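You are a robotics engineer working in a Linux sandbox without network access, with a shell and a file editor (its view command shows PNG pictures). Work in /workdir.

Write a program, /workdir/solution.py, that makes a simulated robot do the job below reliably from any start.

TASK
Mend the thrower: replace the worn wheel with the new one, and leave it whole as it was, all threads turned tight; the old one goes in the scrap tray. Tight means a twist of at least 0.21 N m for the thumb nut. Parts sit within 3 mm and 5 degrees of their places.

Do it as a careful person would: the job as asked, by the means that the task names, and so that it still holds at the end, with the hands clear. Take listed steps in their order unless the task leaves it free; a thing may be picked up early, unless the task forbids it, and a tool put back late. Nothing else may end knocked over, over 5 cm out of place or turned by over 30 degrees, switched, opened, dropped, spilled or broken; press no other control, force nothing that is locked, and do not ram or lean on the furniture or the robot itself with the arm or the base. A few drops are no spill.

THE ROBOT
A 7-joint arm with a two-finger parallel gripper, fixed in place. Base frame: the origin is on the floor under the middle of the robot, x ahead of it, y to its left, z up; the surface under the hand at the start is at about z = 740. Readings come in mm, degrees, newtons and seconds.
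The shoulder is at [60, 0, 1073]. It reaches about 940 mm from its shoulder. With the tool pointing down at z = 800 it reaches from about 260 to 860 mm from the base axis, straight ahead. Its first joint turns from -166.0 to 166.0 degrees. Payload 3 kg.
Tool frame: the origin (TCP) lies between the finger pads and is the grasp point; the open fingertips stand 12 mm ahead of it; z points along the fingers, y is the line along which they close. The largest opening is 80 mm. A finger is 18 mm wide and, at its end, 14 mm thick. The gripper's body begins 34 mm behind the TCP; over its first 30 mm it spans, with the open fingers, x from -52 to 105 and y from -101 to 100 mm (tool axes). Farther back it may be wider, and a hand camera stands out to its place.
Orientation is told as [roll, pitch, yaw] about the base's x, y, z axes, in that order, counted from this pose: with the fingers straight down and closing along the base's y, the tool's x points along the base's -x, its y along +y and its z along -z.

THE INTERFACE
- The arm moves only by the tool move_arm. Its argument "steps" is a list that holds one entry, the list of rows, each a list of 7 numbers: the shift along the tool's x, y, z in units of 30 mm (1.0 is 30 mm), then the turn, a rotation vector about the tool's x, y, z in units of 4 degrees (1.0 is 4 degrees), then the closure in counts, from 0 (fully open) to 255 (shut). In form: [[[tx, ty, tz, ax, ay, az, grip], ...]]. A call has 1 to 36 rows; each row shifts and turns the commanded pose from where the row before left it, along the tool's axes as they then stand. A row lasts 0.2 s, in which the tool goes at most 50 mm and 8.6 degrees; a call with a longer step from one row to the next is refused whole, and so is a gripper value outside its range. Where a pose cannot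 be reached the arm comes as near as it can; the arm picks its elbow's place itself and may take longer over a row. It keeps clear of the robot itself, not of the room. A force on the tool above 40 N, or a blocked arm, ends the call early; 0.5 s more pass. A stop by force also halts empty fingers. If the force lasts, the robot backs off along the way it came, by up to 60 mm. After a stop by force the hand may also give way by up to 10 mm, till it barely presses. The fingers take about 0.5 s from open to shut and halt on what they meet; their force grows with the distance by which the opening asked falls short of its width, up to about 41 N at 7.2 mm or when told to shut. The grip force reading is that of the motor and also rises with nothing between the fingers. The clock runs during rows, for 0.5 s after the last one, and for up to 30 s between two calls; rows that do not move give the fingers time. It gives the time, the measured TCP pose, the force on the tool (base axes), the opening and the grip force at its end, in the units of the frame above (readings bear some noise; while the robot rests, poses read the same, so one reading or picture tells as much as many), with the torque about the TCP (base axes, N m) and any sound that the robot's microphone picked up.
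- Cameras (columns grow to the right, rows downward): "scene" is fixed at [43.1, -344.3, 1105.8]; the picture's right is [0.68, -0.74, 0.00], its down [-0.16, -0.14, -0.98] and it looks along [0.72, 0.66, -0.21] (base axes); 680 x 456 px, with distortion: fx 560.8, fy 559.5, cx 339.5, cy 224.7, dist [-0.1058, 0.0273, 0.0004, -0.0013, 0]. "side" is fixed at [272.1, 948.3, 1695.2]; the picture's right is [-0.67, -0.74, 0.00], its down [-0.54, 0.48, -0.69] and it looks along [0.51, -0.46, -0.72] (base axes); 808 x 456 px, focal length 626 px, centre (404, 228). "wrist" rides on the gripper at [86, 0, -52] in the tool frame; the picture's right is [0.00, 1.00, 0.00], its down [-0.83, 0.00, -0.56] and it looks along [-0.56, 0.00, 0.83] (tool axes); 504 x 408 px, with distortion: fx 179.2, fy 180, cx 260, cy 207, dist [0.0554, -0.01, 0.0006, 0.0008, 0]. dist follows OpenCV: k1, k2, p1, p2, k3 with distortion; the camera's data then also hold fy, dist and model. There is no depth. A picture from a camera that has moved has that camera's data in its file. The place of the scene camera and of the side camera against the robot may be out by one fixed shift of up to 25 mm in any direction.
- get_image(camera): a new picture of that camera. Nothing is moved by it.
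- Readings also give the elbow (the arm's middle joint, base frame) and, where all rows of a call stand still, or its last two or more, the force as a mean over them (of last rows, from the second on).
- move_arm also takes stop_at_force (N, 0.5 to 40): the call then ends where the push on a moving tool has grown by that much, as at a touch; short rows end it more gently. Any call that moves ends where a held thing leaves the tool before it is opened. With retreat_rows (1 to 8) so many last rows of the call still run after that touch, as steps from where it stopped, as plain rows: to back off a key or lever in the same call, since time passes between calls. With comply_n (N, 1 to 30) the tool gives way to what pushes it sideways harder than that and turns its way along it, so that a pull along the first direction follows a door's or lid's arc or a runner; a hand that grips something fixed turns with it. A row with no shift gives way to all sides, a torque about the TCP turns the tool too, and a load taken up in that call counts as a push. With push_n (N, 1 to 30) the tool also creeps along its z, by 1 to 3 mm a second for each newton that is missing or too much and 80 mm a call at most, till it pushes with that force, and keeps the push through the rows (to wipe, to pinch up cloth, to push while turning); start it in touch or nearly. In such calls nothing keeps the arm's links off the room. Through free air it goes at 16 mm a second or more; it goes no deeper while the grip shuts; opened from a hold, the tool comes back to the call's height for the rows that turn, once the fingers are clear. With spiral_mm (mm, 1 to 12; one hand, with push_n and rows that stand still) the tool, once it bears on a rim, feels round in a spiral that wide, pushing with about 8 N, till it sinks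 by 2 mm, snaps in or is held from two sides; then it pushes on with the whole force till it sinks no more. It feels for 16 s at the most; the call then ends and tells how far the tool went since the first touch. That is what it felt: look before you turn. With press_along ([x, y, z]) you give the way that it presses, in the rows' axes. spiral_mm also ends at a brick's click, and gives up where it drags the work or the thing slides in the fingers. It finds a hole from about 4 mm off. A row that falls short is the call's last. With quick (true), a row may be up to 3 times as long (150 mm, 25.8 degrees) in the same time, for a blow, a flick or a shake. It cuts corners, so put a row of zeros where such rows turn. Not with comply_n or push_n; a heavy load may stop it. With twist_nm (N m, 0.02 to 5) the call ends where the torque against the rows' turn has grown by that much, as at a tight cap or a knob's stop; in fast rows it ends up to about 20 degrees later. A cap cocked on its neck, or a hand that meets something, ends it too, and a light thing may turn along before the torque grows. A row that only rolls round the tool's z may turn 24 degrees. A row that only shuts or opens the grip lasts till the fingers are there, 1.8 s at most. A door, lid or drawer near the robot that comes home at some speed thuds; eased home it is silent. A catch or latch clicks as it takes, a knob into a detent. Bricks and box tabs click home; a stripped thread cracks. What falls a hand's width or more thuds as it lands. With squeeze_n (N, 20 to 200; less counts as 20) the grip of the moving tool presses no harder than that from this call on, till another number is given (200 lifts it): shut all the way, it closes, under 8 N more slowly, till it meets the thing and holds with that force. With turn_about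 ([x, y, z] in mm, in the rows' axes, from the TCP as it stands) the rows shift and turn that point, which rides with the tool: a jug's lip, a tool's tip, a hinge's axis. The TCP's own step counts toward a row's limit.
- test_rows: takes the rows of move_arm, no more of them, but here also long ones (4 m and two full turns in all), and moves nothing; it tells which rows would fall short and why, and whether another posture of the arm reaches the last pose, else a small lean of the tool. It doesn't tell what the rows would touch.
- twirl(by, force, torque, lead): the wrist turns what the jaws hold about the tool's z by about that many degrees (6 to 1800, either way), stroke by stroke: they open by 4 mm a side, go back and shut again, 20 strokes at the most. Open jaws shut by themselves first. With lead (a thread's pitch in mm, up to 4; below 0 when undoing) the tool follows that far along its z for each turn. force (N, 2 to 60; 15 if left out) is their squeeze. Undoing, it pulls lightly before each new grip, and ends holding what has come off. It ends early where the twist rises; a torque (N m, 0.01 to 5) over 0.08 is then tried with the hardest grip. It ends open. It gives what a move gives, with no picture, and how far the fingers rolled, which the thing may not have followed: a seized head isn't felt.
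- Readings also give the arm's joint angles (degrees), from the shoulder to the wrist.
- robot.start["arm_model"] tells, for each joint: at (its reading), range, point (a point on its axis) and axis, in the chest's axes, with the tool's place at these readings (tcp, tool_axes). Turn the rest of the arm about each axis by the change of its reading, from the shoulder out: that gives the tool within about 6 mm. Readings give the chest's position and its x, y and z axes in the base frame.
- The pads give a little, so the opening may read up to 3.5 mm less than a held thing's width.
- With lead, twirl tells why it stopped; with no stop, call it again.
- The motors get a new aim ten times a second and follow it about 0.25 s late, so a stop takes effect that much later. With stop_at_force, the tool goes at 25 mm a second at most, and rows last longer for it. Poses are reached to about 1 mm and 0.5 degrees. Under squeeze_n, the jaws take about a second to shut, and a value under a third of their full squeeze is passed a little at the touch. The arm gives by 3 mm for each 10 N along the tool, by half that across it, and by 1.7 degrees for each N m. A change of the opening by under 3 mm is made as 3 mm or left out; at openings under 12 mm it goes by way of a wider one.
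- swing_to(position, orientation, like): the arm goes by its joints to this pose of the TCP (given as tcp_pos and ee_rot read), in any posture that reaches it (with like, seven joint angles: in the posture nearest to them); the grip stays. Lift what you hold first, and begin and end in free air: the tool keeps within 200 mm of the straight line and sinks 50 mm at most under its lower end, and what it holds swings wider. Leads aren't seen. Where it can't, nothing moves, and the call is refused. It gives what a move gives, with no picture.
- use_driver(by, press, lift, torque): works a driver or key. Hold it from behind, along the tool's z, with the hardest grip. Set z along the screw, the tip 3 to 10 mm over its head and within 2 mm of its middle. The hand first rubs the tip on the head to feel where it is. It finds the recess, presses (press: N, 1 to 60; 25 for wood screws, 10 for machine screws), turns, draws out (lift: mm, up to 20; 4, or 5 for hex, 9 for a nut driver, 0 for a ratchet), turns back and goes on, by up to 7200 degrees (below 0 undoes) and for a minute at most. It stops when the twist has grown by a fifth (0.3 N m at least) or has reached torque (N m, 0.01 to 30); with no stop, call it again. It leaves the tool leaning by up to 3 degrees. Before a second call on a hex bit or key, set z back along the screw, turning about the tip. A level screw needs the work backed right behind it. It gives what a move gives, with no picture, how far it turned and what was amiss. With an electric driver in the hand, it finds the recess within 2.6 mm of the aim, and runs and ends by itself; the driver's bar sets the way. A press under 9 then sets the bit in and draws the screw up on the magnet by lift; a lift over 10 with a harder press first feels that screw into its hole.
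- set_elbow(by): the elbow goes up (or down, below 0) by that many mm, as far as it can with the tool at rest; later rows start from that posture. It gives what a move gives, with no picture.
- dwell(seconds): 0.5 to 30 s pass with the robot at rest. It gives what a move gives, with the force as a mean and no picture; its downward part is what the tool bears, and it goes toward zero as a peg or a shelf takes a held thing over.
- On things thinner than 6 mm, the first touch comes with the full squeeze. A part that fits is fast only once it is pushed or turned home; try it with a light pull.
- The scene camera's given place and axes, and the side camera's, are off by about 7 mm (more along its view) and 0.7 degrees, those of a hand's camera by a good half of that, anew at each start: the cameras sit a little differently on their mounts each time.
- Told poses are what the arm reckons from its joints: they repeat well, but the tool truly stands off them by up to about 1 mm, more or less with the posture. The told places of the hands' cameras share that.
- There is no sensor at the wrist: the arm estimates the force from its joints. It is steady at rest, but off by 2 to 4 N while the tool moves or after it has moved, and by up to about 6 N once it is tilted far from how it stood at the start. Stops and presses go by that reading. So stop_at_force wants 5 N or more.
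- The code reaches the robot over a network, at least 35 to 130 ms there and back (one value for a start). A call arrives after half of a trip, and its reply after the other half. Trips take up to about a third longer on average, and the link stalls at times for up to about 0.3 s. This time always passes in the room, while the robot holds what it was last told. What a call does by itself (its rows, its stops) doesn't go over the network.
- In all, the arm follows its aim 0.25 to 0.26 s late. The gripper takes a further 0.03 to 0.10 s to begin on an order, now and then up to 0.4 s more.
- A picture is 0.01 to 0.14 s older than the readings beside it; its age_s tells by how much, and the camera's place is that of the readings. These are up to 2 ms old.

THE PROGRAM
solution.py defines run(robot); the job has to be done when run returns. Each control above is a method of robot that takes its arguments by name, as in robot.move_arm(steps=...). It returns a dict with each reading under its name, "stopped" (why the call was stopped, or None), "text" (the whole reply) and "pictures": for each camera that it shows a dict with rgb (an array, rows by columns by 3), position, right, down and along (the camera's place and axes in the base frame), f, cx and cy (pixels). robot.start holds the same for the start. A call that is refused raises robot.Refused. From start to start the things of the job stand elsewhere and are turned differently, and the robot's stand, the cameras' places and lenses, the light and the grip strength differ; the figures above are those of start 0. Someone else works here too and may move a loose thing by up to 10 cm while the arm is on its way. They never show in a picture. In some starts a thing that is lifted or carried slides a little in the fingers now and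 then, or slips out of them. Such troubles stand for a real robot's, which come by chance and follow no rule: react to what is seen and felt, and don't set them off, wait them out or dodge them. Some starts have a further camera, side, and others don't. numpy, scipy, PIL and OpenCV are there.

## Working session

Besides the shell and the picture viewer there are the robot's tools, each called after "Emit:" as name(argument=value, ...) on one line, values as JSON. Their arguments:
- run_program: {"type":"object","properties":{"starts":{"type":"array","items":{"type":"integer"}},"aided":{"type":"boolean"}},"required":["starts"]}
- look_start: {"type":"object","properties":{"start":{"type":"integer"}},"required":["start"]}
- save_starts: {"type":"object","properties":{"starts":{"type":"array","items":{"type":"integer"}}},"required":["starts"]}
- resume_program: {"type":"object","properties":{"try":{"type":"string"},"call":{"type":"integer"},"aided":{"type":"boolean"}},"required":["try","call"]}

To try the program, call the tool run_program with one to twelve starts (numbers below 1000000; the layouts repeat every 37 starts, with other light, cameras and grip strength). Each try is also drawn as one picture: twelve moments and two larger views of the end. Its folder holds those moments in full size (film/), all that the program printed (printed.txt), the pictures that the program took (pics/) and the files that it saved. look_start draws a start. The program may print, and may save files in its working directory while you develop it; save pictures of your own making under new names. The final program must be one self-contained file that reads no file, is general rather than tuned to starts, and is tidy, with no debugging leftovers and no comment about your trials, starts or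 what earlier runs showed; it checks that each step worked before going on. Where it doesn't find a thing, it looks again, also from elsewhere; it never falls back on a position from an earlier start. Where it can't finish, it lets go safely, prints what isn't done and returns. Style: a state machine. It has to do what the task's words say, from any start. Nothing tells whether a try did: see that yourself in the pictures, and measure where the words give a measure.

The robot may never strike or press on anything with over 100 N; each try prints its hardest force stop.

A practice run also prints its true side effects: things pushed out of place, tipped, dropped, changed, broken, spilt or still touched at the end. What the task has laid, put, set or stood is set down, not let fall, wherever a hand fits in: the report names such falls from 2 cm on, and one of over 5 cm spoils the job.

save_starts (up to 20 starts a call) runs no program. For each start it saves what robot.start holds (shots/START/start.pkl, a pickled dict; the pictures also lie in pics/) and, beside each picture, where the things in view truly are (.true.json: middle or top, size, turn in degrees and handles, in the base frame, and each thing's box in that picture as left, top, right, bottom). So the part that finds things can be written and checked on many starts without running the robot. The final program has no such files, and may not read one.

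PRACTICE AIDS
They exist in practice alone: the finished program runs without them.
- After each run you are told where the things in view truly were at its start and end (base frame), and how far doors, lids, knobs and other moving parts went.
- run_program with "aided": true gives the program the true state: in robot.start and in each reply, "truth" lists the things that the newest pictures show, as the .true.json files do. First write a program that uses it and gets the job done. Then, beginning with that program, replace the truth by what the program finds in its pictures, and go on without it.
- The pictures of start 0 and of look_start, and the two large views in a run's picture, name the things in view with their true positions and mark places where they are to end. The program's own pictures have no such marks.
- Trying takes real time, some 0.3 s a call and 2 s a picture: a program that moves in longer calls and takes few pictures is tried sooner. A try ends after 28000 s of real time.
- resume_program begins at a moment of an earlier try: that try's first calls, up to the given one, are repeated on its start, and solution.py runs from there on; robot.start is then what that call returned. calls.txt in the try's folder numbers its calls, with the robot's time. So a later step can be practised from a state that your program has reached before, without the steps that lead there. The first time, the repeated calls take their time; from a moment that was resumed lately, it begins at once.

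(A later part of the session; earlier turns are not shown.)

```bash
cd /workdir; cat dev/p2_parts.py dev/p3_vision.py
```

```text
# ---------------------------------------------------------------------------- the thrower
# Its own frame has the origin in the middle of the hood's top, x towards the back, y to the left.
TABLE_ABOUT = 740.0
HOOD_HALF = np.array([82.0, 102.1])
HOOD_TOP = 115.0             # above the table, when it is on the thrower
HOOD_HEIGHT = 72.0
HANDLE = np.array([-14.0, 0.0, 13.0])
HANDLE_WIDTH, KNOB_TOP = 15.0, 24.0
BALL_HOLE = (40.0, 0.0, 35.0, 35.0)                     # middle and half axes
PAW = [(-62.85, 0.0, 8.2, 9.15), (-45.5, 5.55, 5.8, 4.2), (-45.5, -5.55, 5.8, 4.2),
       (-53.75, 13.5, 4.9, 3.9), (-53.75, -13.5, 4.9, 3.9)]
STUDS = [(56.0, -72.0), (56.0, 72.0)]
SHAFTS = [(-25.0, -57.0), (-25.0, 57.0)]
STUD_TOP, CAP_TOP = 8.0, -9.0
HUB_RADIUS = 18.0
TRAY_SIZE, TRAY_FLOOR, TRAY_RIM = (134.0, 114.0), 4.0, 30.0
PITCH, THREAD_LENGTH = 1.0, 6.0
TIGHT = 0.21                 # N m

# Colours as log ratios (red/green, green/blue), counted from those of the table's wood.
# Dark is the hue of white at low brightness.
WOOD, WHITE, BLUE, RED, ORANGE, BRASS, GREEN, LIME, DARK = range(9)
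HUES = np.array([(0.0, 0.0), (-0.35, -0.28), (-0.85, -0.55), (0.6, -0.24),
                 (0.33, 0.45), (-0.03, 0.62), (-0.72, -0.05), (-0.5, 0.5)], np.float32)


@dataclass(frozen=True)
class Part:
    """A kind of round part. Heights count from its foot."""
    name: str
    colours: tuple
    drums: tuple             # radius, bottom and top of each cylinder of its shape
    width: float             # the opening that it reads when held
    grip: float              # height at which it is held
    seat: float              # height of its foot in the thrower's frame
    pin: float               # how far its pin or stud stands above that seat

    @property
    def radius(self):
        return max(drum[0] for drum in self.drums)

    @property
    def height(self):
        return self.drums[-1][2]

    @property
    def open_gap(self):
        return min(self.width + 18, WIDE_OPEN)


NUT = Part("thumb nut", (DARK,), ((8.0, 0.0, 9.0), (14.5, 9.0, 24.0)), 28.5, 17.0, 0.0, 10.0)
CAP = Part("shaft cap", (DARK,), ((9.5, 0.0, 14.0),), 18.1, 13.5, -23.0, 10.0)
SPACER = Part("spacer", (BRASS, ORANGE), ((12.0, 0.0, 8.5),), 23.0, 13.0, -32.0, 19.0)
NEW_WHEEL = Part("new wheel", (ORANGE,), ((28.0, 0.0, 28.0),), 55.6, 22.0, -60.0, 47.0)
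WORN_WHEEL = Part("worn wheel", (DARK, WHITE), ((28.0, 0.0, 28.0),), 55.6, 22.0, -60.0, 47.0)


# ---------------------------------------------------------------------------- seeing
MOUNT_DOUBT = np.array([20.0, 20.0, 20.0, 4.0, 4.0, 4.0])


class View:
    """A picture with its camera. The mount is the camera's error, a shift and a turn; for the
    hand's camera the tool's pose and its opening tell what the hand covers."""

    def __init__(self, picture, mount=(0.0,) * 6, tool=None, gap=WIDE_OPEN):
        self.rgb = picture["rgb"].astype(np.float32)
        self.lens = np.array([[picture["f"], 0, picture["cx"]],
                              [0, picture.get("fy", picture["f"]), picture["cy"]], [0, 0, 1]])
        self.distortion = np.array(picture.get("dist", np.zeros(5)), float)
        axes = np.array([picture["right"], picture["down"], picture["along"]]).T
        self.told = Pose(np.array(picture["position"], float), Rotation.from_matrix(axes).as_matrix())
        self.remount(mount)
        self.tool = tool
        self.colours = self._classify()
        self.covered = self._hand(gap) if tool else np.zeros(self.colours.shape, bool)

    def remount(self, mount):
        self.camera = Pose(self.told.at(mount[:3]), self.told.axes @ turn_by(mount[3:]))

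    def _classify(self):
        """The colour class of each pixel. The wood is the commonest of the warm hues."""
        logs = np.log(cv2.GaussianBlur(self.rgb, (0, 0), 0.7) + 10)
        hue = logs[..., :2] - logs[..., 1:]
        light = logs.mean(2)
        wood = (np.median(hue[-20:].reshape(-1, 2), 0) if self.tool else 0) - HUES[WHITE]
        wood_light = np.median(light)
        for spread in (0.2, 0.12, 0.08):
            near = np.linalg.norm(hue - wood, axis=2) < spread
            if near.sum() > 2000:
                wood, wood_light = np.median(hue[near], 0), np.median(light[near])
        colours = np.linalg.norm((hue - wood)[:, :, None] - HUES, axis=3).argmin(2)
        colours[(colours == WHITE) & (light < wood_light + 0.1)] = DARK
        return colours

    def _hand(self, gap):
        covered = np.zeros(self.colours.shape, bool)
        covered[int(self.project(self.tool.at((20, 0, -34)))[1]):] = True
        for side in (1, -1):
            corners = [(x, side * (gap / 2 + y), z) for x in (-12, 12)
                       for y, z in ((-2, 14), (18, 14), (-4, -36), (38, -36))]
            covered |= filled_hull(self.project(self.tool.at(corners)), covered.shape)
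        return covered

    def project(self, points):
        seen = self.camera.local(points)
        x, y = np.moveaxis(seen[..., :2] / np.maximum(seen[..., 2:], 1e-3), -1, 0)
        k1, k2, p1, p2 = self.distortion[:4]
        r2 = np.minimum(x * x + y * y, 4.5)
        gain = 1 + k1 * r2 + k2 * r2 * r2
        bent = np.stack([x * gain + 2 * p1 * x * y + p2 * (r2 + 2 * x * x),
                         y * gain + p1 * (r2 + 2 * y * y) + 2 * p2 * x * y], -1)
        return np.clip(bent * np.diag(self.lens)[:2] + self.lens[:2, 2], -3000, 3000)

    def on_level(self, pixel, z):
        """Where the ray through a pixel meets a level plane."""
        flat = cv2.undistortPoints(np.array([[pixel]], float), self.lens, self.distortion).ravel()
        ray = self.camera.axes @ np.r_[flat, 1.0]
        return self.camera.place + ray * (z - self.camera.place[2]) / min(ray[2], -0.05)

    def sample(self, layer, points):
        """A layer's values where points show; NaN outside the picture."""
        return sample(layer, self.project(points))

    def mask(self, *colours):
        return np.isin(self.colours, colours) & ~self.covered

    def outline(self, drums, pose):
        """The pixels that a round thing would cover."""
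        rims = np.vstack([ring(radius, z) for radius, *heights in drums for z in heights])
        return filled_hull(self.project(pose.at(rims)), self.colours.shape)

    def share(self, colours, points):
        """The part of these points that shows one of these colours."""
        return float(np.nan_to_num(self.sample(self.mask(*colours), points)).mean())


def sample(layer, pixels):
    return ndimage.map_coordinates(layer.astype(np.float32), [pixels[..., 1], pixels[..., 0]], order=1, cval=np.nan)


def level_grid(centre, half, step):
    """Points on a level square, indexed by x, then y."""
    line = np.arange(-half, half + step / 2, step)
    x, y = np.meshgrid(line, line, indexing="ij")
    return centre + np.stack([x, y, 0 * x], -1)


def filled_hull(pixels, shape):
    """The mask of all pixels within the convex hull of some points of a picture."""
    corners = cv2.convexHull(np.float32(pixels))[:, 0].astype(float)
    low, high = np.clip([corners.min(0), corners.max(0) + 1], 0, shape[::-1]).astype(int)
    rows, columns = np.mgrid[low[1]:high[1], low[0]:high[0]]
    inside = np.ones(rows.shape, bool)
    for (x, y), (next_x, next_y) in zip(corners, np.roll(corners, -1, 0)):
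        inside &= (next_x - x) * (rows - y) >= (next_y - y) * (columns - x)
    mask = np.zeros(shape, bool)
    mask[low[1]:high[1], low[0]:high[0]] = inside
    return mask


def blobs(mask, least):
    """The connected regions of a mask, each filled to its convex hull, largest first."""
    borders = cv2.findContours(mask.astype(np.uint8), cv2.RETR_LIST, cv2.CHAIN_APPROX_SIMPLE)[0]
    outer = sorted((border for border in borders if cv2.contourArea(border, True) <= -least), key=cv2.contourArea)
    return [filled_hull(border[:, 0], mask.shape) for border in outer[::-1][:20]]


def middle_of(mask):
    return np.array([columns.mean(), rows.mean()])


def blue_spot(view, z):
    """Roughly where the largest blue thing is, or None."""
    found = blobs(ndimage.binary_opening(view.mask(BLUE), iterations=2), 500)
    return view.on_level(middle_of(found[0]), z) if found else None


def match_hood(view, near):
    """The hood's rough pose near a point at the height of its top, by its pattern; or None."""
    step, half = 3.0, 141.0
    grid = level_grid(near, 2.2 * half, step)
    blue = np.nan_to_num(view.sample(view.mask(BLUE), grid) * 2 - 1)
    best_score, best = 0.0, None
    for yaw in range(0, 360, 4):
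        local = level_grid(np.zeros(3), half, step) @ turn_z(yaw)
        outside = (np.abs(local[..., :2]) - HOOD_HALF).max(2)
        pattern = np.select([outside < 0, outside < 12], [1.0, -1.0])
        pattern[(np.abs(local[..., :2] - HANDLE[:2]) < (12, 38)).all(2)] = 0.0
        for (x, y, rx, ry), weight in [(BALL_HOLE, -0.5)] + [(mark, -5.0) for mark in PAW]:
            pattern[np.hypot((local[..., 0] - x) / rx, (local[..., 1] - y) / ry) < 1] = weight
        scores = cv2.matchTemplate(blue, pattern.astype(np.float32), cv2.TM_CCORR) / np.abs(pattern).sum()
        if scores.max() > best_score:
            best_score, edge = scores.max(), len(pattern) // 2
            row, column = np.unravel_index(scores.argmax(), scores.shape)
            best = Pose(grid[row + edge, column + edge], turn_z(yaw))
    return best if best_score > 0.45 else None


def hood_edges():
    """Points on the edges of the hood's blue top, the ways out of the blue, and which are walls."""
    points, outward, walls = [], [], []
    along = np.linspace(-1, 1, 34)[1:-1, None]
    for side in np.array([(1, 0, 0), (-1, 0, 0), (0, 1, 0), (0, -1, 0)], float):
        points.append((side + along * np.cross(UP, side)) * np.r_[HOOD_HALF, 0])
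        outward.append(np.tile(side, (len(along), 1)))
        walls += [True] * len(along)
    for x, y, rx, ry in [BALL_HOLE] + PAW:
        circle = ring(1.0, count=int(rx) + 6)
        points.append(circle * (rx, ry, 0) + (x, y, 0))
        outward.append(-circle)
        walls += [rx > 20] * len(circle)
    return np.vstack(points), np.vstack(outward), np.array(walls)


def find_hood_edges(view, pose, reach):
    """For each edge point, where the blue ends within some pixels of it, and the way across."""
    points, outward, walls = hood_edges()
    points, outward = pose.at(points), outward @ pose.axes.T
    pixels = view.project(points)
    tangent = view.project(points + 0.5 * np.cross(pose.axes[:, 2], outward)) - pixels
    across = tangent[:, ::-1] * (-1, 1) / (np.linalg.norm(tangent, axis=1, keepdims=True) + 1e-9)
    across *= np.sign(((view.project(points + 0.5 * outward) - pixels) * across).sum(1, keepdims=True))
    steps = np.arange(-reach - 1, reach + 1.01, 0.25)
    blueness = np.where(view.covered, np.nan, view.rgb[..., 2] - view.rgb[..., 0])
    profile = sample(blueness, pixels[:, None] + steps[:, None] * across[:, None])
    fall = -4 * ndimage.gaussian_filter1d(np.nan_to_num(profile), 2.5, axis=1, order=1, mode="nearest")
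    peak = fall[:, 4:-4].argmax(1) + 4
    before, top, after = (fall[np.arange(len(peak)), peak + k] for k in (-1, 0, 1))
    offset = steps[peak] + np.clip((before - after) / (8 * np.minimum(before - 2 * top + after, -1e-6)), -1, 1)
    hides_wall = ((view.camera.place - points) * outward).sum(1) < 0
    good = ~np.isnan(profile).any(1) & (top > 12) & (top >= before) & (top >= after)
    good &= np.where(walls, hides_wall, reach < 5)
    return good, (pixels + offset[:, None] * across)[good], across[good]


def fit_hood(views, pose, doubt, mount=None):
    """The hood's exact pose from its edges, or None. Doubt is how far each of the pose's shifts
    and turns may be off. With a mount given, the camera's error is fitted too and left in it."""
    points = hood_edges()[0]
    values = np.zeros(6) if mount is None else np.r_[np.zeros(6), mount / MOUNT_DOUBT]

    def apply(values):
        if mount is not None:
            mount[:] = values[6:] * MOUNT_DOUBT
            for view in views:
                view.remount(mount)
        change = values[:6] * doubt
        return Pose(pose.place + change[:3], turn_by(change[3:]) @ pose.axes)

    def misses(values, edges):
        placed = apply(values).at(points)
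        return np.concatenate([((view.project(placed[good]) - found) * across).sum(1)
                               for view, (good, found, across) in zip(views, edges)] + [values])

    for reach in (16, 8, 4, 2, 2):
        edges = [find_hood_edges(view, apply(values), reach) for view in views]
        values = least_squares(misses, values, loss="cauchy", f_scale=max(0.4, reach / 6), args=(edges,)).x
    agreeing = (np.abs(misses(values, edges)) < 0.8).sum() - len(values)
    return apply(values) if agreeing >= 60 * len(views) else None


def find_standing(view, part, z):
    """The places of all things in view that look like this part standing on a level, with how
    well their outlines match."""
    found = []
    for blob in blobs(view.mask(*part.colours), 40):
        middle, rise = middle_of(blob), z + part.height / 2
        place = seen = at_height(view.on_level(middle, rise), z)
        for _ in range(3):
            outline = view.outline(part.drums, Pose(place, np.eye(3)))
            if not 0.5 < outline.sum() / blob.sum() < 2:
                break
            place = place + seen - at_height(view.on_level(middle_of(outline), rise), z)
        else:
            found.append((place, (outline & blob).sum() / (outline | blob).sum()))
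    return found


def find_tray(view, z):
    """The pose of the red tray (x along its length) on a level, or None."""
    for blob in blobs(ndimage.binary_closing(view.mask(RED), iterations=2), 300):
        grid = level_grid(view.on_level(middle_of(blob), z + TRAY_RIM), 130, 2)
        inside = (view.sample(blob, grid) > 0.5) & (view.sample(blob, grid - 0.8 * TRAY_RIM * UP) > 0.5)
        if inside.any():
            middle, size, angle = cv2.minAreaRect(np.float32(grid[inside][:, :2]))
            if np.abs(np.array(sorted(size, reverse=True)) - TRAY_SIZE).max() < 15:
                return Pose(at_height(middle, z), turn_z(angle + 90 * (size[1] > size[0])))
    return None


def find_hub(view, top):
    """The middle of a wheel's white hub near a place on its top, and the yaw of a corner of its
    hexagonal bore; or None."""
    grid = level_grid(top, 30, 0.25)
    offsets = (grid - top)[..., :2]
    white = np.nan_to_num(view.sample(view.rgb[..., 2], grid))
    bright = np.percentile(white[np.linalg.norm(offsets, axis=2) < HUB_RADIUS - 4], 70)
    for blob in blobs(white > 0.65 * bright, 4000):
        middle = offsets[blob].mean(0)
        if np.linalg.norm(middle) < 10 and abs(np.sqrt(blob.sum() / np.pi) / 4 - HUB_RADIUS) < 2:
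            dark = np.clip(0.85 - white / bright, 0, 0.6) * (np.linalg.norm(offsets - middle, axis=2) < 6.5)
            spokes = (offsets - np.average(offsets, (0, 1), dark[..., None] * np.ones(2) + 1e-9)) @ (1, 1j)
            corner = np.angle((dark * (np.abs(spokes) > 2.5) * np.exp(6j * np.angle(spokes))).sum(), deg=True) / 6
            return top + np.r_[middle, 0], corner
    return None
```

```bash
cd /workdir; cat dev/p4_table.py dev/build.sh dev/harness.py dev/tail.py
```

```text
# ---------------------------------------------------------------------------- the table
LOW, TALL = 32.0, 130.0      # heights taken for small things and for large unknown ones


def hand_boxes(gap):
    """The hand as boxes in the tool's frame, open to the back: x from, x to, half width, front."""
    return [(-10, 10, gap / 2 + 15, FINGER_TIP), (-52, 36, 102, -34), (36, 106, 50, -34)]


def outside_hood(pose, points):
    """How far points lie outside the hood's outline, as seen from above."""
    return np.linalg.norm(np.maximum(np.abs(pose.local(points)[..., :2]) - HOOD_HALF, 0), axis=-1)


class Table:
    """A map of the table round the thrower: where it is bare, and how high the rest stands."""
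    STEP = 5.0

    def __init__(self, thrower, views):
        self.thrower = thrower
        self.z = thrower.place[2] - HOOD_TOP
        self.cells = level_grid(at_height(thrower.place, self.z), 650, self.STEP)
        self.bare = np.zeros(self.cells.shape[:2], bool)
        self.red = self.bare.copy()
        for view in views:
            self.note(view)
        self.top = filled_hull(np.argwhere(ndimage.binary_opening(self.bare, iterations=4))[:, ::-1], self.bare.shape)
        unknown = self.top & ~self.bare & ~ndimage.binary_dilation(self.red, iterations=3)
        self.tall = ndimage.binary_opening(unknown & (outside_hood(thrower, self.cells) > 50), np.ones((16, 16)))

    def note(self, view):
        near = np.linalg.norm(self.cells - view.camera.place, axis=2) < 2.4 * (view.camera.place[2] - self.z)
        self.bare |= near & (view.sample(ndimage.binary_erosion(view.mask(WOOD), iterations=2), self.cells) > 0.5)
        self.red |= near & (view.sample(view.mask(RED), self.cells) > 0.9)

    def within(self, point, radius):
        return np.linalg.norm((self.cells - point)[..., :2], axis=2) < radius

    def confirm(self, view, region):
        """Whether a region is still bare in a new picture. What stands there is entered."""
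        taken = ndimage.binary_opening(view.sample(view.mask(WOOD) | view.covered, self.cells) < 0.5)
        if not (taken & region).any():
            return True
        self.bare &= ~(taken & ndimage.binary_dilation(region, iterations=12))
        return False

    def heights(self, hood, low=LOW):
        """How high things stand in each cell, with the hood at the given pose."""
        heights = np.select([self.tall & ~self.bare, self.top & ~self.bare], [TALL, low])
        standing = [(outside_hood(self.thrower, self.cells) < 10, HOOD_TOP - HOOD_HEIGHT),
                    (outside_hood(hood, self.cells) < 4, hood.place[2] + KNOB_TOP - self.z)]
        standing += [(self.within(self.thrower.at((*xy, 0)), 10), HOOD_TOP + STUD_TOP) for xy in STUDS]
        standing += [(self.within(self.thrower.at((*xy, 0)), 30), HOOD_TOP + CAP_TOP) for xy in SHAFTS]
        for region, height in standing:
            heights[region] = np.maximum(heights[region], height)
        return heights

    def obstacles(self, heights, point, own=0.0):
        """Points on and in all that stands near a point, save the thing at the point itself."""
        near = self.within(point, 190) & ~self.within(point, own) & (heights > 0)
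        return np.vstack([self.cells[near] + np.minimum(heights[near], level)[:, None] * UP for level in (35, 80, 150)])

    def room(self, also_taken=False):
        """Each cell's distance from the nearest one that is not bare."""
        return ndimage.distance_transform_edt(self.bare & self.top & ~np.asarray(also_taken)) * self.STEP

    def hood_spot(self, reaches, avoid):
        """A pose for the hood on the table: well clear of all, yet near."""
        thrower = outside_hood(self.thrower, self.cells) < 15
        room = self.room(thrower)
        best_score, best = -np.inf, None
        for turn in (0, 90):
            axes = turn_z(self.thrower.yaw + turn)
            around = level_grid(np.zeros(3), 135, self.STEP)
            margin = ndimage.minimum_filter(room, footprint=outside_hood(Pose(np.zeros(3), axes), around) == 0)
            for cell in np.argwhere(margin[::3, ::3] >= 15) * 3:
                pose = Pose(self.cells[tuple(cell)] + HOOD_HEIGHT * UP, axes)
                score = (min(margin[tuple(cell)], 45) + 0.5 * min(outside_hood(pose, avoid).min(), 130)
                         - 0.06 * apart(pose.place, self.thrower.place) - turn / 9)
                if score > best_score and reaches(pose):
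                    best_score, best = score, pose
        if best is None:
            raise Trouble("there is no room on the table for the hood")
        return best

    def spots(self, near, radius, kept_for):
        """Places with room for a round part, the best first."""
        room = self.room((outside_hood(kept_for, self.cells) < 5) | (outside_hood(self.thrower, self.cells) < 10))
        cells = self.cells[::4, ::4].reshape(-1, 3)
        room = room[::4, ::4].ravel() - radius
        cost = np.linalg.norm((cells - near)[:, :2], axis=1) - 3 * np.minimum(room, 65)
        return [cells[index] for index in np.argsort(cost) if room[index] >= 40]


def clearance(obstacles, point, axes, gap):
    """How far the hand at a pose stays from the obstacles; below zero where it meets them."""
    x, y, z = Pose(point, axes).local(obstacles).T
    beyond = [np.max([low - x, x - high, np.abs(y) - half, z - front], 0) for low, high, half, front in hand_boxes(gap)]
    return float(np.min(beyond, initial=100.0))

#!/bin/bash
# usage: build.sh [final | TRY CALL]
cd /workdir/dev
cat p1_arm.py p2_parts.py p3_vision.py p4_table.py p5_job.py > core_solution.py
if [ "$1" = final ]; then cp core_solution.py ../solution.py
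else (cat core_solution.py harness.py; if [ -n "$1" ]; then echo "REPLAY,UPTO='$1',$2"; else echo "REPLAY,UPTO=None,0"; fi; cat tail.py) > ../solution.py; fi
python -m py_compile ../solution.py && rm -rf ../__pycache__

# ======================= dev harness =======================
import pickle as _pk, time as _time, os as _os, builtins as _bi, traceback as _tb
class Rec:
    def __init__(s,robot,replay=None,upto=0,out='.'):
        s._r=robot; s.Refused=robot.Refused; s.n=0; s.upto=upto
        s.old=load_rec(replay) if replay else None
        s.start=s.old[0][2] if replay else robot.start
        s.f=open(out+'/rec.pkl','wb'); _pk.dump(('start',{},s.start),s.f); s.log=open(out+'/log.txt','w'); s.last=s.start; s.seen={}
    def __getattr__(s,name):
        def call(**k):
            s.n+=1
            if s.n<=s.upto:
                nm,kk,o=s.old[s.n]
                assert nm==name,(s.n,nm,name)
                if name=='move_arm' and (np.shape(kk['steps'])!=np.shape(k['steps']) or np.abs(np.array(kk['steps'])-k['steps']).max()>0.03): print('REPLAY DIFFERS',s.n)
            else: o=getattr(s._r,name)(**k)
            _pk.dump((name,k,o),s.f); s.f.flush(); s.last=o
            who='/'.join(f.name for f in _tb.extract_stack()[:-1] if f.name not in('run','follow','<module>','call') and 'solution' in f.filename)[-48:]
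            if 'tcp_pos' in o:
                print(s.n,who,o['clock'],len(k.get('steps',[[]])[0]),'p',*o['tcp_pos'],'r',*o['ee_rot'],'F',*o['wrist_force'],'Mz',o['moment'][2],'op',o['opening'],o['grasp_force'],*[f'{a[:4]}={b}' for a,b in k.items() if a not in('steps','press_along')],(o['stopped'] or '').split(';')[0][:150].replace('the force on the tool changed by as much as was asked','TOUCH'),o.get('heard',''),file=s.log)
                if o['stopped'] and 'asked' not in o['stopped'] and 'sank' not in o['stopped'] and 'force on the tool changed' not in o['stopped']: _bi.print('  STOP',s.n,who,o['stopped'][:130])
            else:
                ch=[]
                for t in o.get('truth',[]):
                    key=(t['name'],tuple(t.get('centre') or t.get('top')),t['yaw'],t.get('tilt'))
                    if key not in s.seen: s.seen[key]=1; ch.append('%s %s y%g t%s'%(key[0],list(key[1]),key[2],key[3]))
                print(s.n,who,'PIC','; '.join(ch),file=s.log)
            s.log.flush()
            return o
        return call
def load_rec(p):
    out=[]
    with open(p if p.endswith('pkl') else f'/workdir/runs/{p}/rec.pkl','rb') as f:
        while True:
            try: out.append(_pk.load(f))
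            except EOFError: return out
def truth(o,name): return [t for t in o.get('truth',[]) if t['name']==name]
def run(robot):
    global print
    r=Rec(robot,REPLAY,UPTO)
    def print(*a,**k):
        if 'file' in k: return _bi.print(*a,**k)
        _bi.print('>>',*a,file=r.log)
        if not str(a[0]).startswith('Next'): _bi.print(r.n,*a)
    j=Job(r)
    try: j.run()
    finally: print('thrower',j.thrower and (j.thrower.place.round(2),round(j.thrower.yaw,2)),'mount',j.mount.round(2),'clock',j.arm.pos.round(),r.n)
```

```bash
cd /workdir; cat dev/p5_job.py | head -420
```

```text
# ---------------------------------------------------------------------------- the job
HOVER = 65.0                 # the hand looks at a thing from this far above its grip
CRUISE = 70.0                # above the hood's top, the hand passes over all with a part in it
HOOD_LIFT = 100.0
TURNING_GAP = 44.0
TIGHTENING_SQUEEZE = 36
CALIBRATION_VIEWS = [((-35, -25, 95), -55), ((-35, 0, 95), 50), ((-45, -25, 90), 160)]
SEARCH_SPOTS = [(-60, -260), (-220, -100), (140, -260), (-220, 150), (-120, -440), (-40, 230)]
TRIES = 4                    # of each state


class State(Enum):
    SURVEY = "find the thrower, the new wheel and the scrap tray"
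    UNDO_NUTS = "undo the thumb nuts"
    LIFT_HOOD = "lift the hood off"
    CHOOSE_WHEEL = "tell which wheel is worn"
    PULL_CAP = "pull the shaft cap off"
    TAKE_SPACER = "take the spacer off"
    SCRAP_WHEEL = "put the worn wheel in the scrap tray"
    FIT_WHEEL = "fit the new wheel"
    FIT_SPACER = "put the spacer back"
    FIT_CAP = "press the shaft cap on"
    FIT_HOOD = "put the hood back"
    FIT_NUTS = "turn the thumb nuts tight"
    INSPECT = "check the finished work"
    DONE = "done"


class Where(Enum):
    SEATED, HELD, LOOSE, TIGHT = range(4)


@dataclass
class Thing:
    """One part: its seat in the thrower and its last known place, both of its foot."""
    part: Part
    home: np.ndarray
    place: np.ndarray
    where: Where = Where.SEATED
    undone: float = 0.0      # how far a nut has been turned up its thread

    @property
    def grip_point(self):
        return self.place + self.part.grip * UP


class Job:
    def __init__(self, robot):
        self.robot, self.arm = robot, Arm(robot)
        self.mount = np.zeros(6)
        self.thrower = self.table = self.tray = self.hood = self.hood_spot = None
        self.hood_held = False
        self.nuts, self.cap, self.spacer, self.worn_wheel, self.new_wheel = [], None, None, None, None

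    # ------------------------------------------------------------------------ looking
    @property
    def cruise(self):
        return (self.thrower.place[2] if self.thrower else TABLE_ABOUT + HOOD_TOP) + CRUISE

    def look(self):
        picture = self.robot.get_image(camera="wrist")["pictures"]["wrist"]
        view = View(picture, self.mount, Pose(self.arm.pos, self.arm.axes), self.arm.opening)
        if self.table and not self.hood_held:
            self.table.note(view)
        return view

    def look_down_on(self, point, height=60.0):
        """A picture from that far above the cruising height, with the camera nearly over a point."""
        yaw = self.arm.bearing(point)
        goal = at_height(point + turn_z(yaw) @ (25, 0, 0), self.cruise + height)
        self.arm.travel(self.arm.within_reach(goal, attitude(yaw)), yaw, 0, self.cruise)
        return self.look()

    def search(self, name, find, near=None):
        """Looks from one place after another until find makes something of a picture."""
        spots = [self.thrower.at((*xy, 0)) for xy in SEARCH_SPOTS]
        if near is not None:
            spots = [near] + sorted(spots, key=lambda spot: apart(spot, near))
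        for spot in spots:
            found = find(self.look_down_on(spot))
            if found is not None:
                return found
        raise Trouble(f"the {name} is nowhere to be seen")

    def standing(self, view, part, near=None, within=300.0):
        """The place of such a part on the table in a picture, the nearest one; or None."""
        places = [place for place, match in find_standing(view, part, self.table.z)
                  if match > 0.8 and outside_hood(self.thrower, place) > part.radius
                  and (near is None or apart(place, near) < within)]
        return min(places, key=lambda place: apart(place, view.camera.place if near is None else near), default=None)

    def shows_seated(self, view, thing):
        part = thing.part
        top = thing.home + ring(0.8 * part.radius, part.height)
        return view.share(part.colours, top) > 0.6

    # ------------------------------------------------------------------------ handling
    @property
    def things(self):
        return [thing for thing in (*self.nuts, self.cap, self.spacer, self.worn_wheel, self.new_wheel) if thing]

    def best_attitude(self, point, gap, leans, own=0.0, low=LOW, yaws=None):
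        """The yaw and lean that reach a point and keep the hand clearest, with that clearance."""
        obstacles = self.table.obstacles(self.table.heights(self.hood, low), point, own)
        bearing = self.arm.bearing(point)
        options = []
        for lean in leans:
            for yaw in bearing + np.arange(110 if lean else -90, 196, 10) if yaws is None else yaws:
                if self.arm.reaches(point, yaw, lean) and self.arm.reaches(point + HOVER * UP, yaw, lean):
                    free = clearance(obstacles, point, attitude(yaw, lean), gap)
                    turn = abs(self.arm.usable_yaw(yaw, point) - self.arm.yaw)
                    options.append((min(free, 20) - 0.02 * turn - 0.6 * lean, yaw, lean, free))
        return max(options)[1:] if options else (None, None, -np.inf)

    def check_held(self, thing):
        if abs(self.arm.opening - thing.part.width) > 3.5:
            raise Trouble(f"the hand does not hold the {thing.part.name}")

    def take(self, thing):
        """From straight above: down round a thing, and shut."""
        self.arm.shift(thing.grip_point + 28 * UP)
        for _ in range(2):
            self.arm.lower(thing.grip_point[2], step=5, force=BUMP)
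            if self.arm.pos[2] < thing.grip_point[2] + 2.5:
                break
        else:
            raise Trouble(f"something is in the way of the fingers at the {thing.part.name}")
        self.arm.set_gap(0)
        self.check_held(thing)
        thing.where = Where.HELD

    def let_go(self, thing, where):
        """Opens the fingers round a thing that stands, and looks at it from above."""
        self.arm.set_gap(thing.part.open_gap)
        thing.where = where
        self.arm.rise(25, step=12)
        self.arm.rise(HOVER - 25, step=25)
        return self.look()

    def fetch(self, thing, leans=(0,)):
        """Finds a thing on the table afresh and picks it up."""
        part = thing.part
        for _ in range(6):
            yaw, lean, _ = self.best_attitude(thing.grip_point, part.open_gap, leans, own=part.radius + 14)
            if yaw is None:
                raise Trouble(f"the {part.name} is out of reach")
            self.arm.travel(thing.grip_point + HOVER * UP, yaw, lean, self.cruise, part.open_gap)
            expected = thing.place
            thing.place = self.standing(self.look(), part, expected, within=130)
            if thing.place is None:
                thing.place = expected
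                thing.place = self.search(part.name, lambda view: self.standing(view, part, expected), expected)
            elif apart(thing.place, expected) < 8:
                self.take(thing)
                self.arm.rise(15)
                self.check_held(thing)
                return
        raise Trouble(f"the {part.name} does not stay in one place")

    def fetch_at_lean(self, thing, lean):
        """Picks a thing up with the given lean; one that is too far off for it is drawn nearer first."""
        if self.best_attitude(thing.grip_point, thing.part.open_gap, (lean,), thing.part.radius + 14)[2] < 3:
            self.fetch(thing, sorted({lean, 0, 10, 20, 30}))
            if round(self.arm.lean) == lean:
                return
            self.park(thing)
        self.fetch(thing, (lean,))

    def set_down(self, thing, foot):
        """From straight above: down until the thing stands on its foot."""
        height = foot[2] + thing.part.grip
        self.check_held(thing)
        self.arm.shift(at_height(self.arm.aim, height + 14))
        for _ in range(2):
            touched = self.arm.lower(height - 8)
            if touched and self.arm.pos[2] < height + 3:
                break
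        if not touched:
            raise Trouble(f"the {thing.part.name} found nothing to stand on")
        self.check_held(thing)
        thing.place = at_height(self.arm.pos, foot[2])

    def park(self, thing):
        """Stands what is held on a free spot of the table."""
        part, lean = thing.part, round(self.arm.lean)
        for _ in range(4):
            for spot in self.table.spots(self.thrower.place, part.radius, self.hood_spot):
                point = spot + part.grip * UP
                if self.arm.reaches(point + 20 * turn_z(self.arm.bearing(point))[:, 0], self.arm.bearing(point)):
                    yaw, _, free = self.best_attitude(point, part.open_gap, (lean,))
                    if free >= 12:
                        break
            else:
                break
            self.arm.travel(point + (HOVER + part.radius) * UP, yaw, lean, self.cruise)
            self.check_held(thing)
            view = self.look()
            view.covered |= view.outline([(part.radius + 6, -6, part.height)], Pose(self.arm.pos - part.grip * UP, np.eye(3)))
            if self.table.confirm(view, self.table.within(spot, part.radius + 30)):
                self.set_down(thing, spot)
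                self.table.bare &= ~self.table.within(spot, part.radius + 3)
                place = self.standing(self.let_go(thing, Where.LOOSE), part, spot, within=130)
                if place is None:
                    raise Trouble(f"the {part.name} does not stand where it was set down")
                thing.place = place
                return
        raise Trouble(f"there is no free spot for the {part.name}")

    def take_off_shaft(self, thing):
        """Draws a part straight up off its shaft."""
        part = thing.part
        thing.place = thing.home
        self.arm.travel(thing.grip_point + 30 * UP, self.thrower.yaw, 0, self.cruise, part.open_gap)
        self.take(thing)
        thing.where = Where.SEATED
        self.arm.rise(12, step=3)
        self.check_held(thing)
        if self.arm.pos[2] < thing.grip_point[2] + 8:
            raise Trouble(f"the {part.name} does not come off")
        thing.where = Where.HELD
        self.arm.rise(part.pin, step=10)
        self.check_held(thing)

    def slip_on(self, thing, rest, push=8):
        """From above its pin: lowers a held part until it is down at a height, feeling for the hole."""
        for _ in range(3):
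            self.arm.lower(rest - 4)
            self.check_held(thing)
            if self.arm.pos[2] < rest + 1.8:
                return
            self.arm.feel_for_hole(push, 4)
            self.check_held(thing)
            if self.arm.pos[2] < rest + 1.8:
                return
        raise Trouble(f"the {thing.part.name} does not go on")

    def bring_over_seat(self, thing, yaw, lean=0):
        above = thing.home + (thing.part.grip + thing.part.pin + 7) * UP
        self.arm.travel(above, yaw, lean, self.cruise)
        self.check_held(thing)
        return self.look()

    def leave_on_seat(self, thing):
        thing.place = thing.home
        if not self.shows_seated(self.let_go(thing, Where.SEATED), thing):
            thing.where = Where.LOOSE
            raise Trouble(f"the {thing.part.name} is not seen on its seat")

    # ------------------------------------------------------------------------ threads
    def turning_range(self, nut):
        """The least lean with which the hand can turn a nut well, and the yaws that it has then."""
        point = nut.home + NUT.grip * UP
        for lean in (0, 15, 20, 25, 30):
            yaws = self.arm.bearing(point) + np.arange(100 if lean else YAW_RANGE[0] + 3, YAW_RANGE[1] + lean / 2 - 3)
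            yaws = [yaw for yaw in yaws if self.arm.reaches(point, yaw, lean)]
            if len(yaws) > 75:
                break
        if len(yaws) < 30:
            raise Trouble("a thumb nut is out of reach")
        return lean, yaws[0], yaws[-1]

    def stroke(self, nut, first, last, lean, lead, squeeze):
        """Takes a new grip on a nut at one yaw and turns it to another, the hand leading it up or
        down a little."""
        arm = self.arm
        point = nut.home + (NUT.grip + np.clip(nut.undone * PITCH / 360, 0, THREAD_LENGTH)) * UP
        poses = [(point, attitude(arm.yaw, lean), arm.gap)]
        if abs(arm.yaw - first) > 1:
            poses += [(point, attitude(arm.yaw, lean), TURNING_GAP)] + arm.sweep(point, arm.yaw, first, lean, TURNING_GAP)
            poses += poses[-1:]
        poses += [(point, attitude(first, lean), 0), (point + lead * UP, attitude(first, lean), 0)]
        arm.run(poses + arm.sweep(point + lead * UP, first, last, lean, 0), squeeze_n=squeeze)
        self.check_held(nut)
        nut.undone += last - first

    def comes_up(self):
        """Whether the held nut follows a light pull; if not, the hand goes back down."""
        start = self.arm.aim
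        for pull in (4, 8):
            self.arm.run([(start + pull * UP, self.arm.aim_axes, 0)])
            if self.arm.aim[2] - self.arm.pos[2] > 2:
                self.arm.run([(start, self.arm.aim_axes, 0)])
                return False
        return True

    def feel_twist(self, lean):
        """The mean torque on the hand over three small turns in the tightening sense."""
        readings = []
        for _ in range(3):
            self.arm.run([(self.arm.aim, attitude(self.arm.yaw - 3, lean), 0)])
            readings.append(self.arm.twist)
        return float(np.mean(readings))

    def unscrew(self, nut):
        lean, low, high = self.turning_range(nut)
        self.arm.travel(nut.grip_point + 35 * UP, low, lean, self.cruise, TURNING_GAP)
        self.take(nut)
        nut.where = Where.SEATED
        while nut.undone < 2 * 360 * THREAD_LENGTH / PITCH:
            self.stroke(nut, low, high, lean, 3, FULL_SQUEEZE)
            if self.arm.aim[2] - self.arm.pos[2] < 1.2 and self.comes_up():
                nut.where = Where.HELD
                self.arm.rise(15)
                self.check_held(nut)
                return
        raise Trouble("a thumb nut does not come off")

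    def screw_on(self, nut):
        """Sets a nut on its stud and turns it until the fingers slip on it, measuring the torque."""
        lean, low, high = self.turning_range(nut)
        if nut.where is Where.LOOSE:
            self.fetch_at_lean(nut, lean)
            self.bring_over_seat(nut, high, lean)
            self.slip_on(nut, nut.home[2] + NUT.grip + THREAD_LENGTH)
            nut.undone = 360 * THREAD_LENGTH / PITCH
        else:
            self.arm.travel(nut.grip_point + 35 * UP, high, lean, self.cruise, TURNING_GAP)
            self.take(nut)
        nut.where, nut.place = Where.SEATED, nut.home
        low, start = low + 9, nut.undone
        while nut.undone > start - 450:
            self.stroke(nut, high, low, lean, -2, TIGHTENING_SQUEEZE)
        if self.comes_up():
            nut.where = Where.HELD
            raise Trouble("a thumb nut does not take its thread")
        idle = []
        while nut.undone > 30:
            self.stroke(nut, high, low, lean, -1, TIGHTENING_SQUEEZE)
            if len(idle) < 3 and nut.undone > 30:
                idle.append(self.feel_twist(lean))
        passed = 0
        while passed < 2:
            if nut.undone < -1000 or not idle:
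                raise Trouble("a thumb nut does not get tight")
            squeeze = TIGHTENING_SQUEEZE if nut.undone > -500 else FULL_SQUEEZE
            self.stroke(nut, min(high, low + (50 if passed else 100)), low, lean, -1, squeeze)
            twist = self.feel_twist(lean) - np.mean(idle)
            passed = passed + 1 if twist > 1.25 * TIGHT else 0
        print(f"A thumb nut is tight at {twist:.2f} N m.")
        self.arm.run([(nut.grip_point, self.arm.aim_axes, TURNING_GAP)], squeeze_n=FULL_SQUEEZE)
        nut.where = Where.TIGHT
        self.arm.rise(30, step=12)

    # ------------------------------------------------------------------------ the hood
    def handle_yaw(self, hood):
        return hood.yaw + 90

    def reaches_handle(self, hood):
        handle = hood.at(HANDLE)
        return all(self.arm.reaches(handle + turn_z(self.arm.bearing(handle)) @ (out, 0, up), self.handle_yaw(hood))
                   for out, up in ((20, 0), (20, 150), (-90, 0)))

    def hood_in(self, view, near):
        rough = match_hood(view, near)
        return rough and fit_hood([view], rough, (20, 20, 1, 0, 0, 10))

    def grip_hood(self):
        """Measures the hood afresh from above its handle, and takes hold of that."""
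        for _ in range(4):
            expected = self.hood
            self.arm.travel(expected.at(HANDLE + 90 * UP), self.handle_yaw(expected), 0, self.cruise, 40)
            self.hood = self.hood_in(self.look(), expected.place) or self.search(
                "hood", lambda view: self.hood_in(view, at_height(view.camera.place, expected.place[2])), expected.place)
            self.hood.place[2] = expected.place[2]
            if apart(self.hood.place, expected.place) < 10 and self.hood.angle_to(expected) < 5:
                break
        handle = self.hood.at(HANDLE)
        self.arm.travel(handle + 28 * UP, self.handle_yaw(self.hood), 0, handle[2] + 28)
        if self.arm.lower(handle[2] + 1, step=5, force=BUMP) and self.arm.pos[2] > handle[2] + 4:
            raise Trouble("something is in the way of the fingers at the hood's handle")
        self.arm.set_gap(0)
        self.check_hood_held()
        self.hood_held = True

    def check_hood_held(self):
        if abs(self.arm.opening - HANDLE_WIDTH) > 3.5:
            raise Trouble("the hand does not hold the hood")

    def held_hood(self):
        """The pose of the hood in the hand."""
        self.check_hood_held()
        axes = self.arm.axes @ attitude(90).T
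        hood = fit_hood([self.look()], Pose(self.arm.pos - axes @ (HANDLE + UP), axes), (10,) * 6)
        if hood is None:
            raise Trouble("the hood hangs askew in the hand")
        return hood

    def steer_hood(self, goal):
        """Moves the held hood to a pose that is near."""
        hood, arm = self.held_hood(), self.arm
        turn = goal.axes @ hood.axes.T
        aim = arm.aim + goal.place + turn @ (arm.pos - hood.place) - arm.pos
        axes = turn @ arm.aim_axes
        level = at_height(aim, max(arm.aim[2], aim[2]))
        arm.run([(level, axes, 0)] * 2)
        return not arm.lower(aim[2], step=5, force=BUMP) if aim[2] < level[2] - 1 else True

    def release_hood(self, near):
        """Lets go of the hood and measures where it lies."""
        self.arm.set_gap(40)
        self.hood_held, self.hood = False, near
        self.arm.rise(25, step=12)
        self.arm.rise(65, step=25)
        view = self.look()
        rough = self.hood_in(view, near.place)
        hood = rough and fit_hood([view], rough, (10,) * 6)
        if hood is None:
            raise Trouble("the hood is not seen where it was set down")
        return hood

    def park_hood(self):
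        spot, height = self.hood_spot, self.thrower.place[2] + HANDLE[2] + HOOD_LIFT
        self.arm.travel(spot.at(HANDLE + 45 * UP), self.handle_yaw(spot), 0, height)
        if not self.steer_hood(Pose(spot.place + 8 * UP, spot.axes)):
            raise Trouble("something lies under the hood")
        self.arm.lower(self.arm.aim[2] - 16)
        self.table.bare &= outside_hood(spot, self.table.cells) > 0
        hood = self.release_hood(spot)
        if abs(hood.place[2] - spot.place[2]) > 5:
```

```bash
cd /workdir; cat dev/p5_job.py | tail -n +421
```

```text
            raise Trouble("the hood does not stand on the table")

    # ------------------------------------------------------------------------ the states
    def find_thrower(self):
        """The hood's rough pose and the picture that showed it."""
        level = TABLE_ABOUT + HOOD_TOP
        guesses = [blue_spot(View(picture), level - 25) for picture in self.robot.start["pictures"].values()]
        guesses = [guess for guess in guesses if guess is not None and apart(guess, self.arm.shoulder) < 1000]
        guesses += [self.arm.shoulder + turn_z(bearing) @ (600, 0, 0) for bearing in (30, 75, -15, -60, 120)]
        for guess in guesses:
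            for _ in range(2):
                view = self.look_down_on(guess - turn_z(self.arm.bearing(guess)) @ (90, 0, 0), 130)
                guess = blue_spot(view, level - 10)
                if guess is None:
                    break
                rough = match_hood(view, at_height(guess, level))
                rough = rough and fit_hood([view], rough, (20, 20, 0, 0, 0, 10))
                if rough and apart(rough.place, view.camera.place) < 260:
                    return rough, view
        raise Trouble("the thrower is nowhere to be seen")

    def survey(self):
        arm = self.arm
        rough, overview = self.find_thrower()
        views = [overview]
        for local, yaw in CALIBRATION_VIEWS:
            arm.travel(arm.within_reach(rough.at(local), attitude(0)), rough.yaw + yaw, 0, self.cruise)
            views.append(self.look())
        rough = fit_hood(views, rough, (20, 20, 3, 0, 0, 10), self.mount)
        if rough is None:
            raise Trouble("the pictures of the hood do not agree")
        arm.travel(rough.at((-50, -55, FINGER_TIP + 15)), arm.yaw, 0, self.cruise, gap=0)
        if not arm.lower(rough.place[2] + FINGER_TIP - 12, step=2):
            raise Trouble("the fingers do not find the hood's top")
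        felt = Pose(at_height(rough.place, arm.pos[2] - FINGER_TIP), rough.axes)
        arm.rise(20)
        self.thrower = self.hood = fit_hood(views, felt, (20, 20, 0, 0, 0, 10), self.mount)
        if self.thrower is None or abs(felt.place[2] - rough.place[2]) > 8:
            raise Trouble("what the fingers felt does not agree with the pictures")
        self.nuts = [Thing(NUT, *[self.thrower.at((*xy, NUT.seat))] * 2) for xy in STUDS]
        views.append(self.look_down_on(self.thrower.at((-60, -260, 0)), 100))
        self.table = Table(self.thrower, views)
        wheel = self.standing(views[-1], NEW_WHEEL)
        if wheel is None:
            wheel = self.search(NEW_WHEEL.name, lambda view: self.standing(view, NEW_WHEEL))
        self.new_wheel = Thing(NEW_WHEEL, None, wheel, Where.LOOSE)
        self.tray = find_tray(views[-1], self.table.z) or self.search("scrap tray", lambda view: find_tray(view, self.table.z))
        self.hood_spot = self.table.hood_spot(self.reaches_handle, [wheel, self.tray.place])
        return State.UNDO_NUTS

    def undo_nuts(self):
        for nut in self.nuts:
            if nut.where is Where.SEATED:
                self.unscrew(nut)
                self.park(nut)
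        return State.LIFT_HOOD

    def lift_hood(self):
        if outside_hood(self.thrower, self.hood.place) == 0:
            for _ in range(3):
                region = outside_hood(self.hood_spot, self.table.cells) < 10
                if self.table.confirm(self.look_down_on(self.hood_spot.place), region):
                    break
                self.hood_spot = self.table.hood_spot(self.reaches_handle, [self.new_wheel.place, self.tray.place])
            self.grip_hood()
            self.arm.rise(20, step=4)
            self.check_hood_held()
            self.arm.rise(HOOD_LIFT - 20, step=12)
            self.park_hood()
        return State.CHOOSE_WHEEL

    def choose_wheel(self):
        self.arm.travel(self.thrower.at((0, 0, CRUISE + 10)), self.thrower.yaw, 0, self.cruise)
        view = self.look()
        tops = [self.thrower.at((*xy, NEW_WHEEL.seat + NEW_WHEEL.height)) for xy in SHAFTS]
        orange = [view.share((ORANGE,), top + ring(23)) for top in tops]
        if min(orange) > 0.2 or max(orange) < 0.4:
            raise Trouble("it is not clear which wheel is worn")
        shaft = SHAFTS[int(np.argmin(orange))]
        self.cap, self.spacer, self.worn_wheel = (
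            Thing(part, *[self.thrower.at((*shaft, part.seat))] * 2) for part in (CAP, SPACER, WORN_WHEEL))
        self.new_wheel.home = self.worn_wheel.home
        return State.PULL_CAP

    def pull_cap(self):
        if self.cap.where is Where.SEATED:
            self.take_off_shaft(self.cap)
            self.park(self.cap)
        return State.TAKE_SPACER

    def take_spacer(self):
        if self.spacer.where is Where.SEATED:
            self.take_off_shaft(self.spacer)
            self.park(self.spacer)
        return State.SCRAP_WHEEL

    def in_tray(self, view):
        """Whether a picture shows the worn wheel standing in the tray."""
        tray = find_tray(view, self.table.z)
        if tray is None:
            return False
        self.tray = tray
        return any(match > 0.7 and (np.abs(tray.local(place)[:2]) < np.divide(TRAY_SIZE, 2) - 15).all()
                   for place, match in find_standing(view, WORN_WHEEL, self.table.z + TRAY_FLOOR))

    def scrap_wheel(self):
        wheel = self.worn_wheel
        if wheel.where is Where.SEATED:
            self.take_off_shaft(wheel)
        else:
            self.fetch_at_lean(wheel, 0)
        for _ in range(4):
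            expected = self.tray
            point = self.arm.within_reach(expected.place + (TRAY_FLOOR + WORN_WHEEL.grip) * UP, attitude(0))
            yaws = [expected.yaw + turn + skew for turn in (0, 180) for skew in range(-45, 46, 15)]
            obstacles = self.table.obstacles(self.table.heights(self.hood, low=0), point)
            yaw = max(yaws, key=lambda yaw: min(clearance(obstacles, point, attitude(yaw + 90), WIDE_OPEN), 20)
                      - 0.1 * abs(wrap(yaw - expected.yaw, 180)) - 0.01 * abs(wrap(yaw + 90 - self.arm.yaw))
                      - 100 * (not self.arm.reaches(point - turn_z(self.arm.bearing(point)) @ (10, 0, 0), yaw + 90))) + 90
            self.arm.travel(at_height(point, self.cruise), yaw, 0, self.cruise)
            self.check_held(wheel)
            self.tray = find_tray(self.look(), self.table.z) or self.search(
                "scrap tray", lambda view: find_tray(view, self.table.z), expected.place)
            if apart(self.tray.place, expected.place) < 10:
                break
        self.set_down(wheel, at_height(point, self.table.z + TRAY_FLOOR))
        self.arm.set_gap(WORN_WHEEL.width + 10)
        wheel.where = Where.LOOSE
        self.arm.rise(25, step=12)
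        if not self.in_tray(self.look_down_on(self.tray.place, 0)):
            raise Trouble("the worn wheel is not seen in the scrap tray")
        return State.FIT_WHEEL

    def fit_wheel(self):
        wheel, arm = self.new_wheel, self.arm
        self.fetch_at_lean(wheel, 0)
        view = self.bring_over_seat(wheel, self.thrower.yaw)
        top = arm.pos + (NEW_WHEEL.height - NEW_WHEEL.grip) * UP
        hub = find_hub(view, top)
        if hub is None or apart(hub[0], top) > 4:
            raise Trouble("the new wheel has slid in the fingers")
        arm.travel(arm.aim, arm.yaw + np.clip(wrap(self.thrower.yaw - hub[1], 60), -28, 28), 0, arm.aim[2])
        self.slip_on(wheel, wheel.home[2] + NEW_WHEEL.grip)
        self.leave_on_seat(wheel)
        return State.FIT_SPACER

    def fit_spacer(self):
        spacer = self.spacer
        self.fetch_at_lean(spacer, 0)
        self.bring_over_seat(spacer, self.thrower.yaw)
        self.slip_on(spacer, spacer.home[2] + SPACER.grip)
        self.leave_on_seat(spacer)
        return State.FIT_CAP

    def fit_cap(self):
        cap, arm = self.cap, self.arm
        self.fetch_at_lean(cap, 0)
        self.bring_over_seat(cap, self.thrower.yaw)
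        seated = cap.home[2] + CAP.grip
        self.slip_on(cap, seated + 1.5)
        for force in (25, 36, 40):
            if "snap" not in arm.heard:
                arm.lower(seated - 18, step=2, force=force)
        if arm.pos[2] > seated + 1.5:
            raise Trouble("the shaft cap does not snap home")
        arm.shift(at_height(arm.aim, arm.pos[2]))
        self.leave_on_seat(cap)
        return State.FIT_HOOD

    def fit_hood(self):
        arm, seat = self.arm, self.thrower
        self.grip_hood()
        arm.rise(15)
        self.check_hood_held()
        above = seat.at(HANDLE + HOOD_LIFT * UP)
        arm.travel(above, self.handle_yaw(seat), 0, above[2])
        if not self.steer_hood(Pose(seat.place + 22 * UP, seat.axes)):
            raise Trouble("the hood does not go over the wheels")
        for nudge in [(0, 0, 0)] * 2 + list(ring(0.8, count=6)):
            self.steer_hood(Pose(seat.at(nudge) + 17 * UP, seat.axes))
            arm.lower(arm.aim[2] - 24)
            if arm.pos[2] < seat.place[2] + HANDLE[2] + 4:
                break
            arm.shift(at_height(arm.aim, seat.place[2] + HANDLE[2] + 19))
        else:
            raise Trouble("the hood does not go over the studs")
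        hood = self.release_hood(seat)
        if np.linalg.norm(hood.place - seat.place) > 2.5 or hood.angle_to(seat) > 1.5:
            raise Trouble("the hood does not sit on the thrower")
        return State.FIT_NUTS

    def fit_nuts(self):
        for nut in self.nuts:
            if nut.where is not Where.TIGHT:
                self.screw_on(nut)
        return State.INSPECT

    def inspect(self):
        if not self.in_tray(self.look_down_on(self.tray.place)):
            return State.SCRAP_WHEEL
        view = self.look_down_on(self.thrower.at((-30, 0, 0)), 40)
        hood = self.hood_in(view, self.thrower.place)
        if hood is None or apart(hood.place, self.thrower.place) > 3 or not all(self.shows_seated(view, nut) for nut in self.nuts):
            raise Trouble("the thrower does not look whole")
        return State.DONE

    # ------------------------------------------------------------------------ the machine
    def recover(self):
        """After a failed step: frees the hand, so that the step can begin again."""
        arm = self.arm
        held = next((thing for thing in self.things if thing.where is Where.HELD), None)
        if self.hood_held and abs(arm.opening - HANDLE_WIDTH) < 3.5:
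            self.park_hood()
        elif held and abs(arm.opening - held.part.width) < 3.5:
            self.park(held)
        else:
            if held:
                held.where, held.place = Where.LOOSE, at_height(arm.pos, self.table.z)
            self.hood_held = False
            arm.set_gap(min(arm.opening + 14, WIDE_OPEN))
            arm.rise(max(self.cruise - arm.aim[2], 0), step=12)

    def run(self):
        state, failures = State.SURVEY, dict.fromkeys(State, 0)
        while state is not State.DONE and failures[state] < TRIES:
            print(f"Next: {state.value}.")
            try:
                if failures[state]:
                    self.recover()
                state = getattr(self, state.name.lower())()
            except (Trouble, self.robot.Refused) as trouble:
                print(f"That did not work: {trouble}.")
                failures[state] += 1
        if state is State.DONE:
            print("The thrower is mended.")
        else:
            states = list(State)
            print("Not done: " + "; ".join(step.value for step in states[states.index(state):-1]) + ".")


def run(robot):
    Job(robot).run()
```

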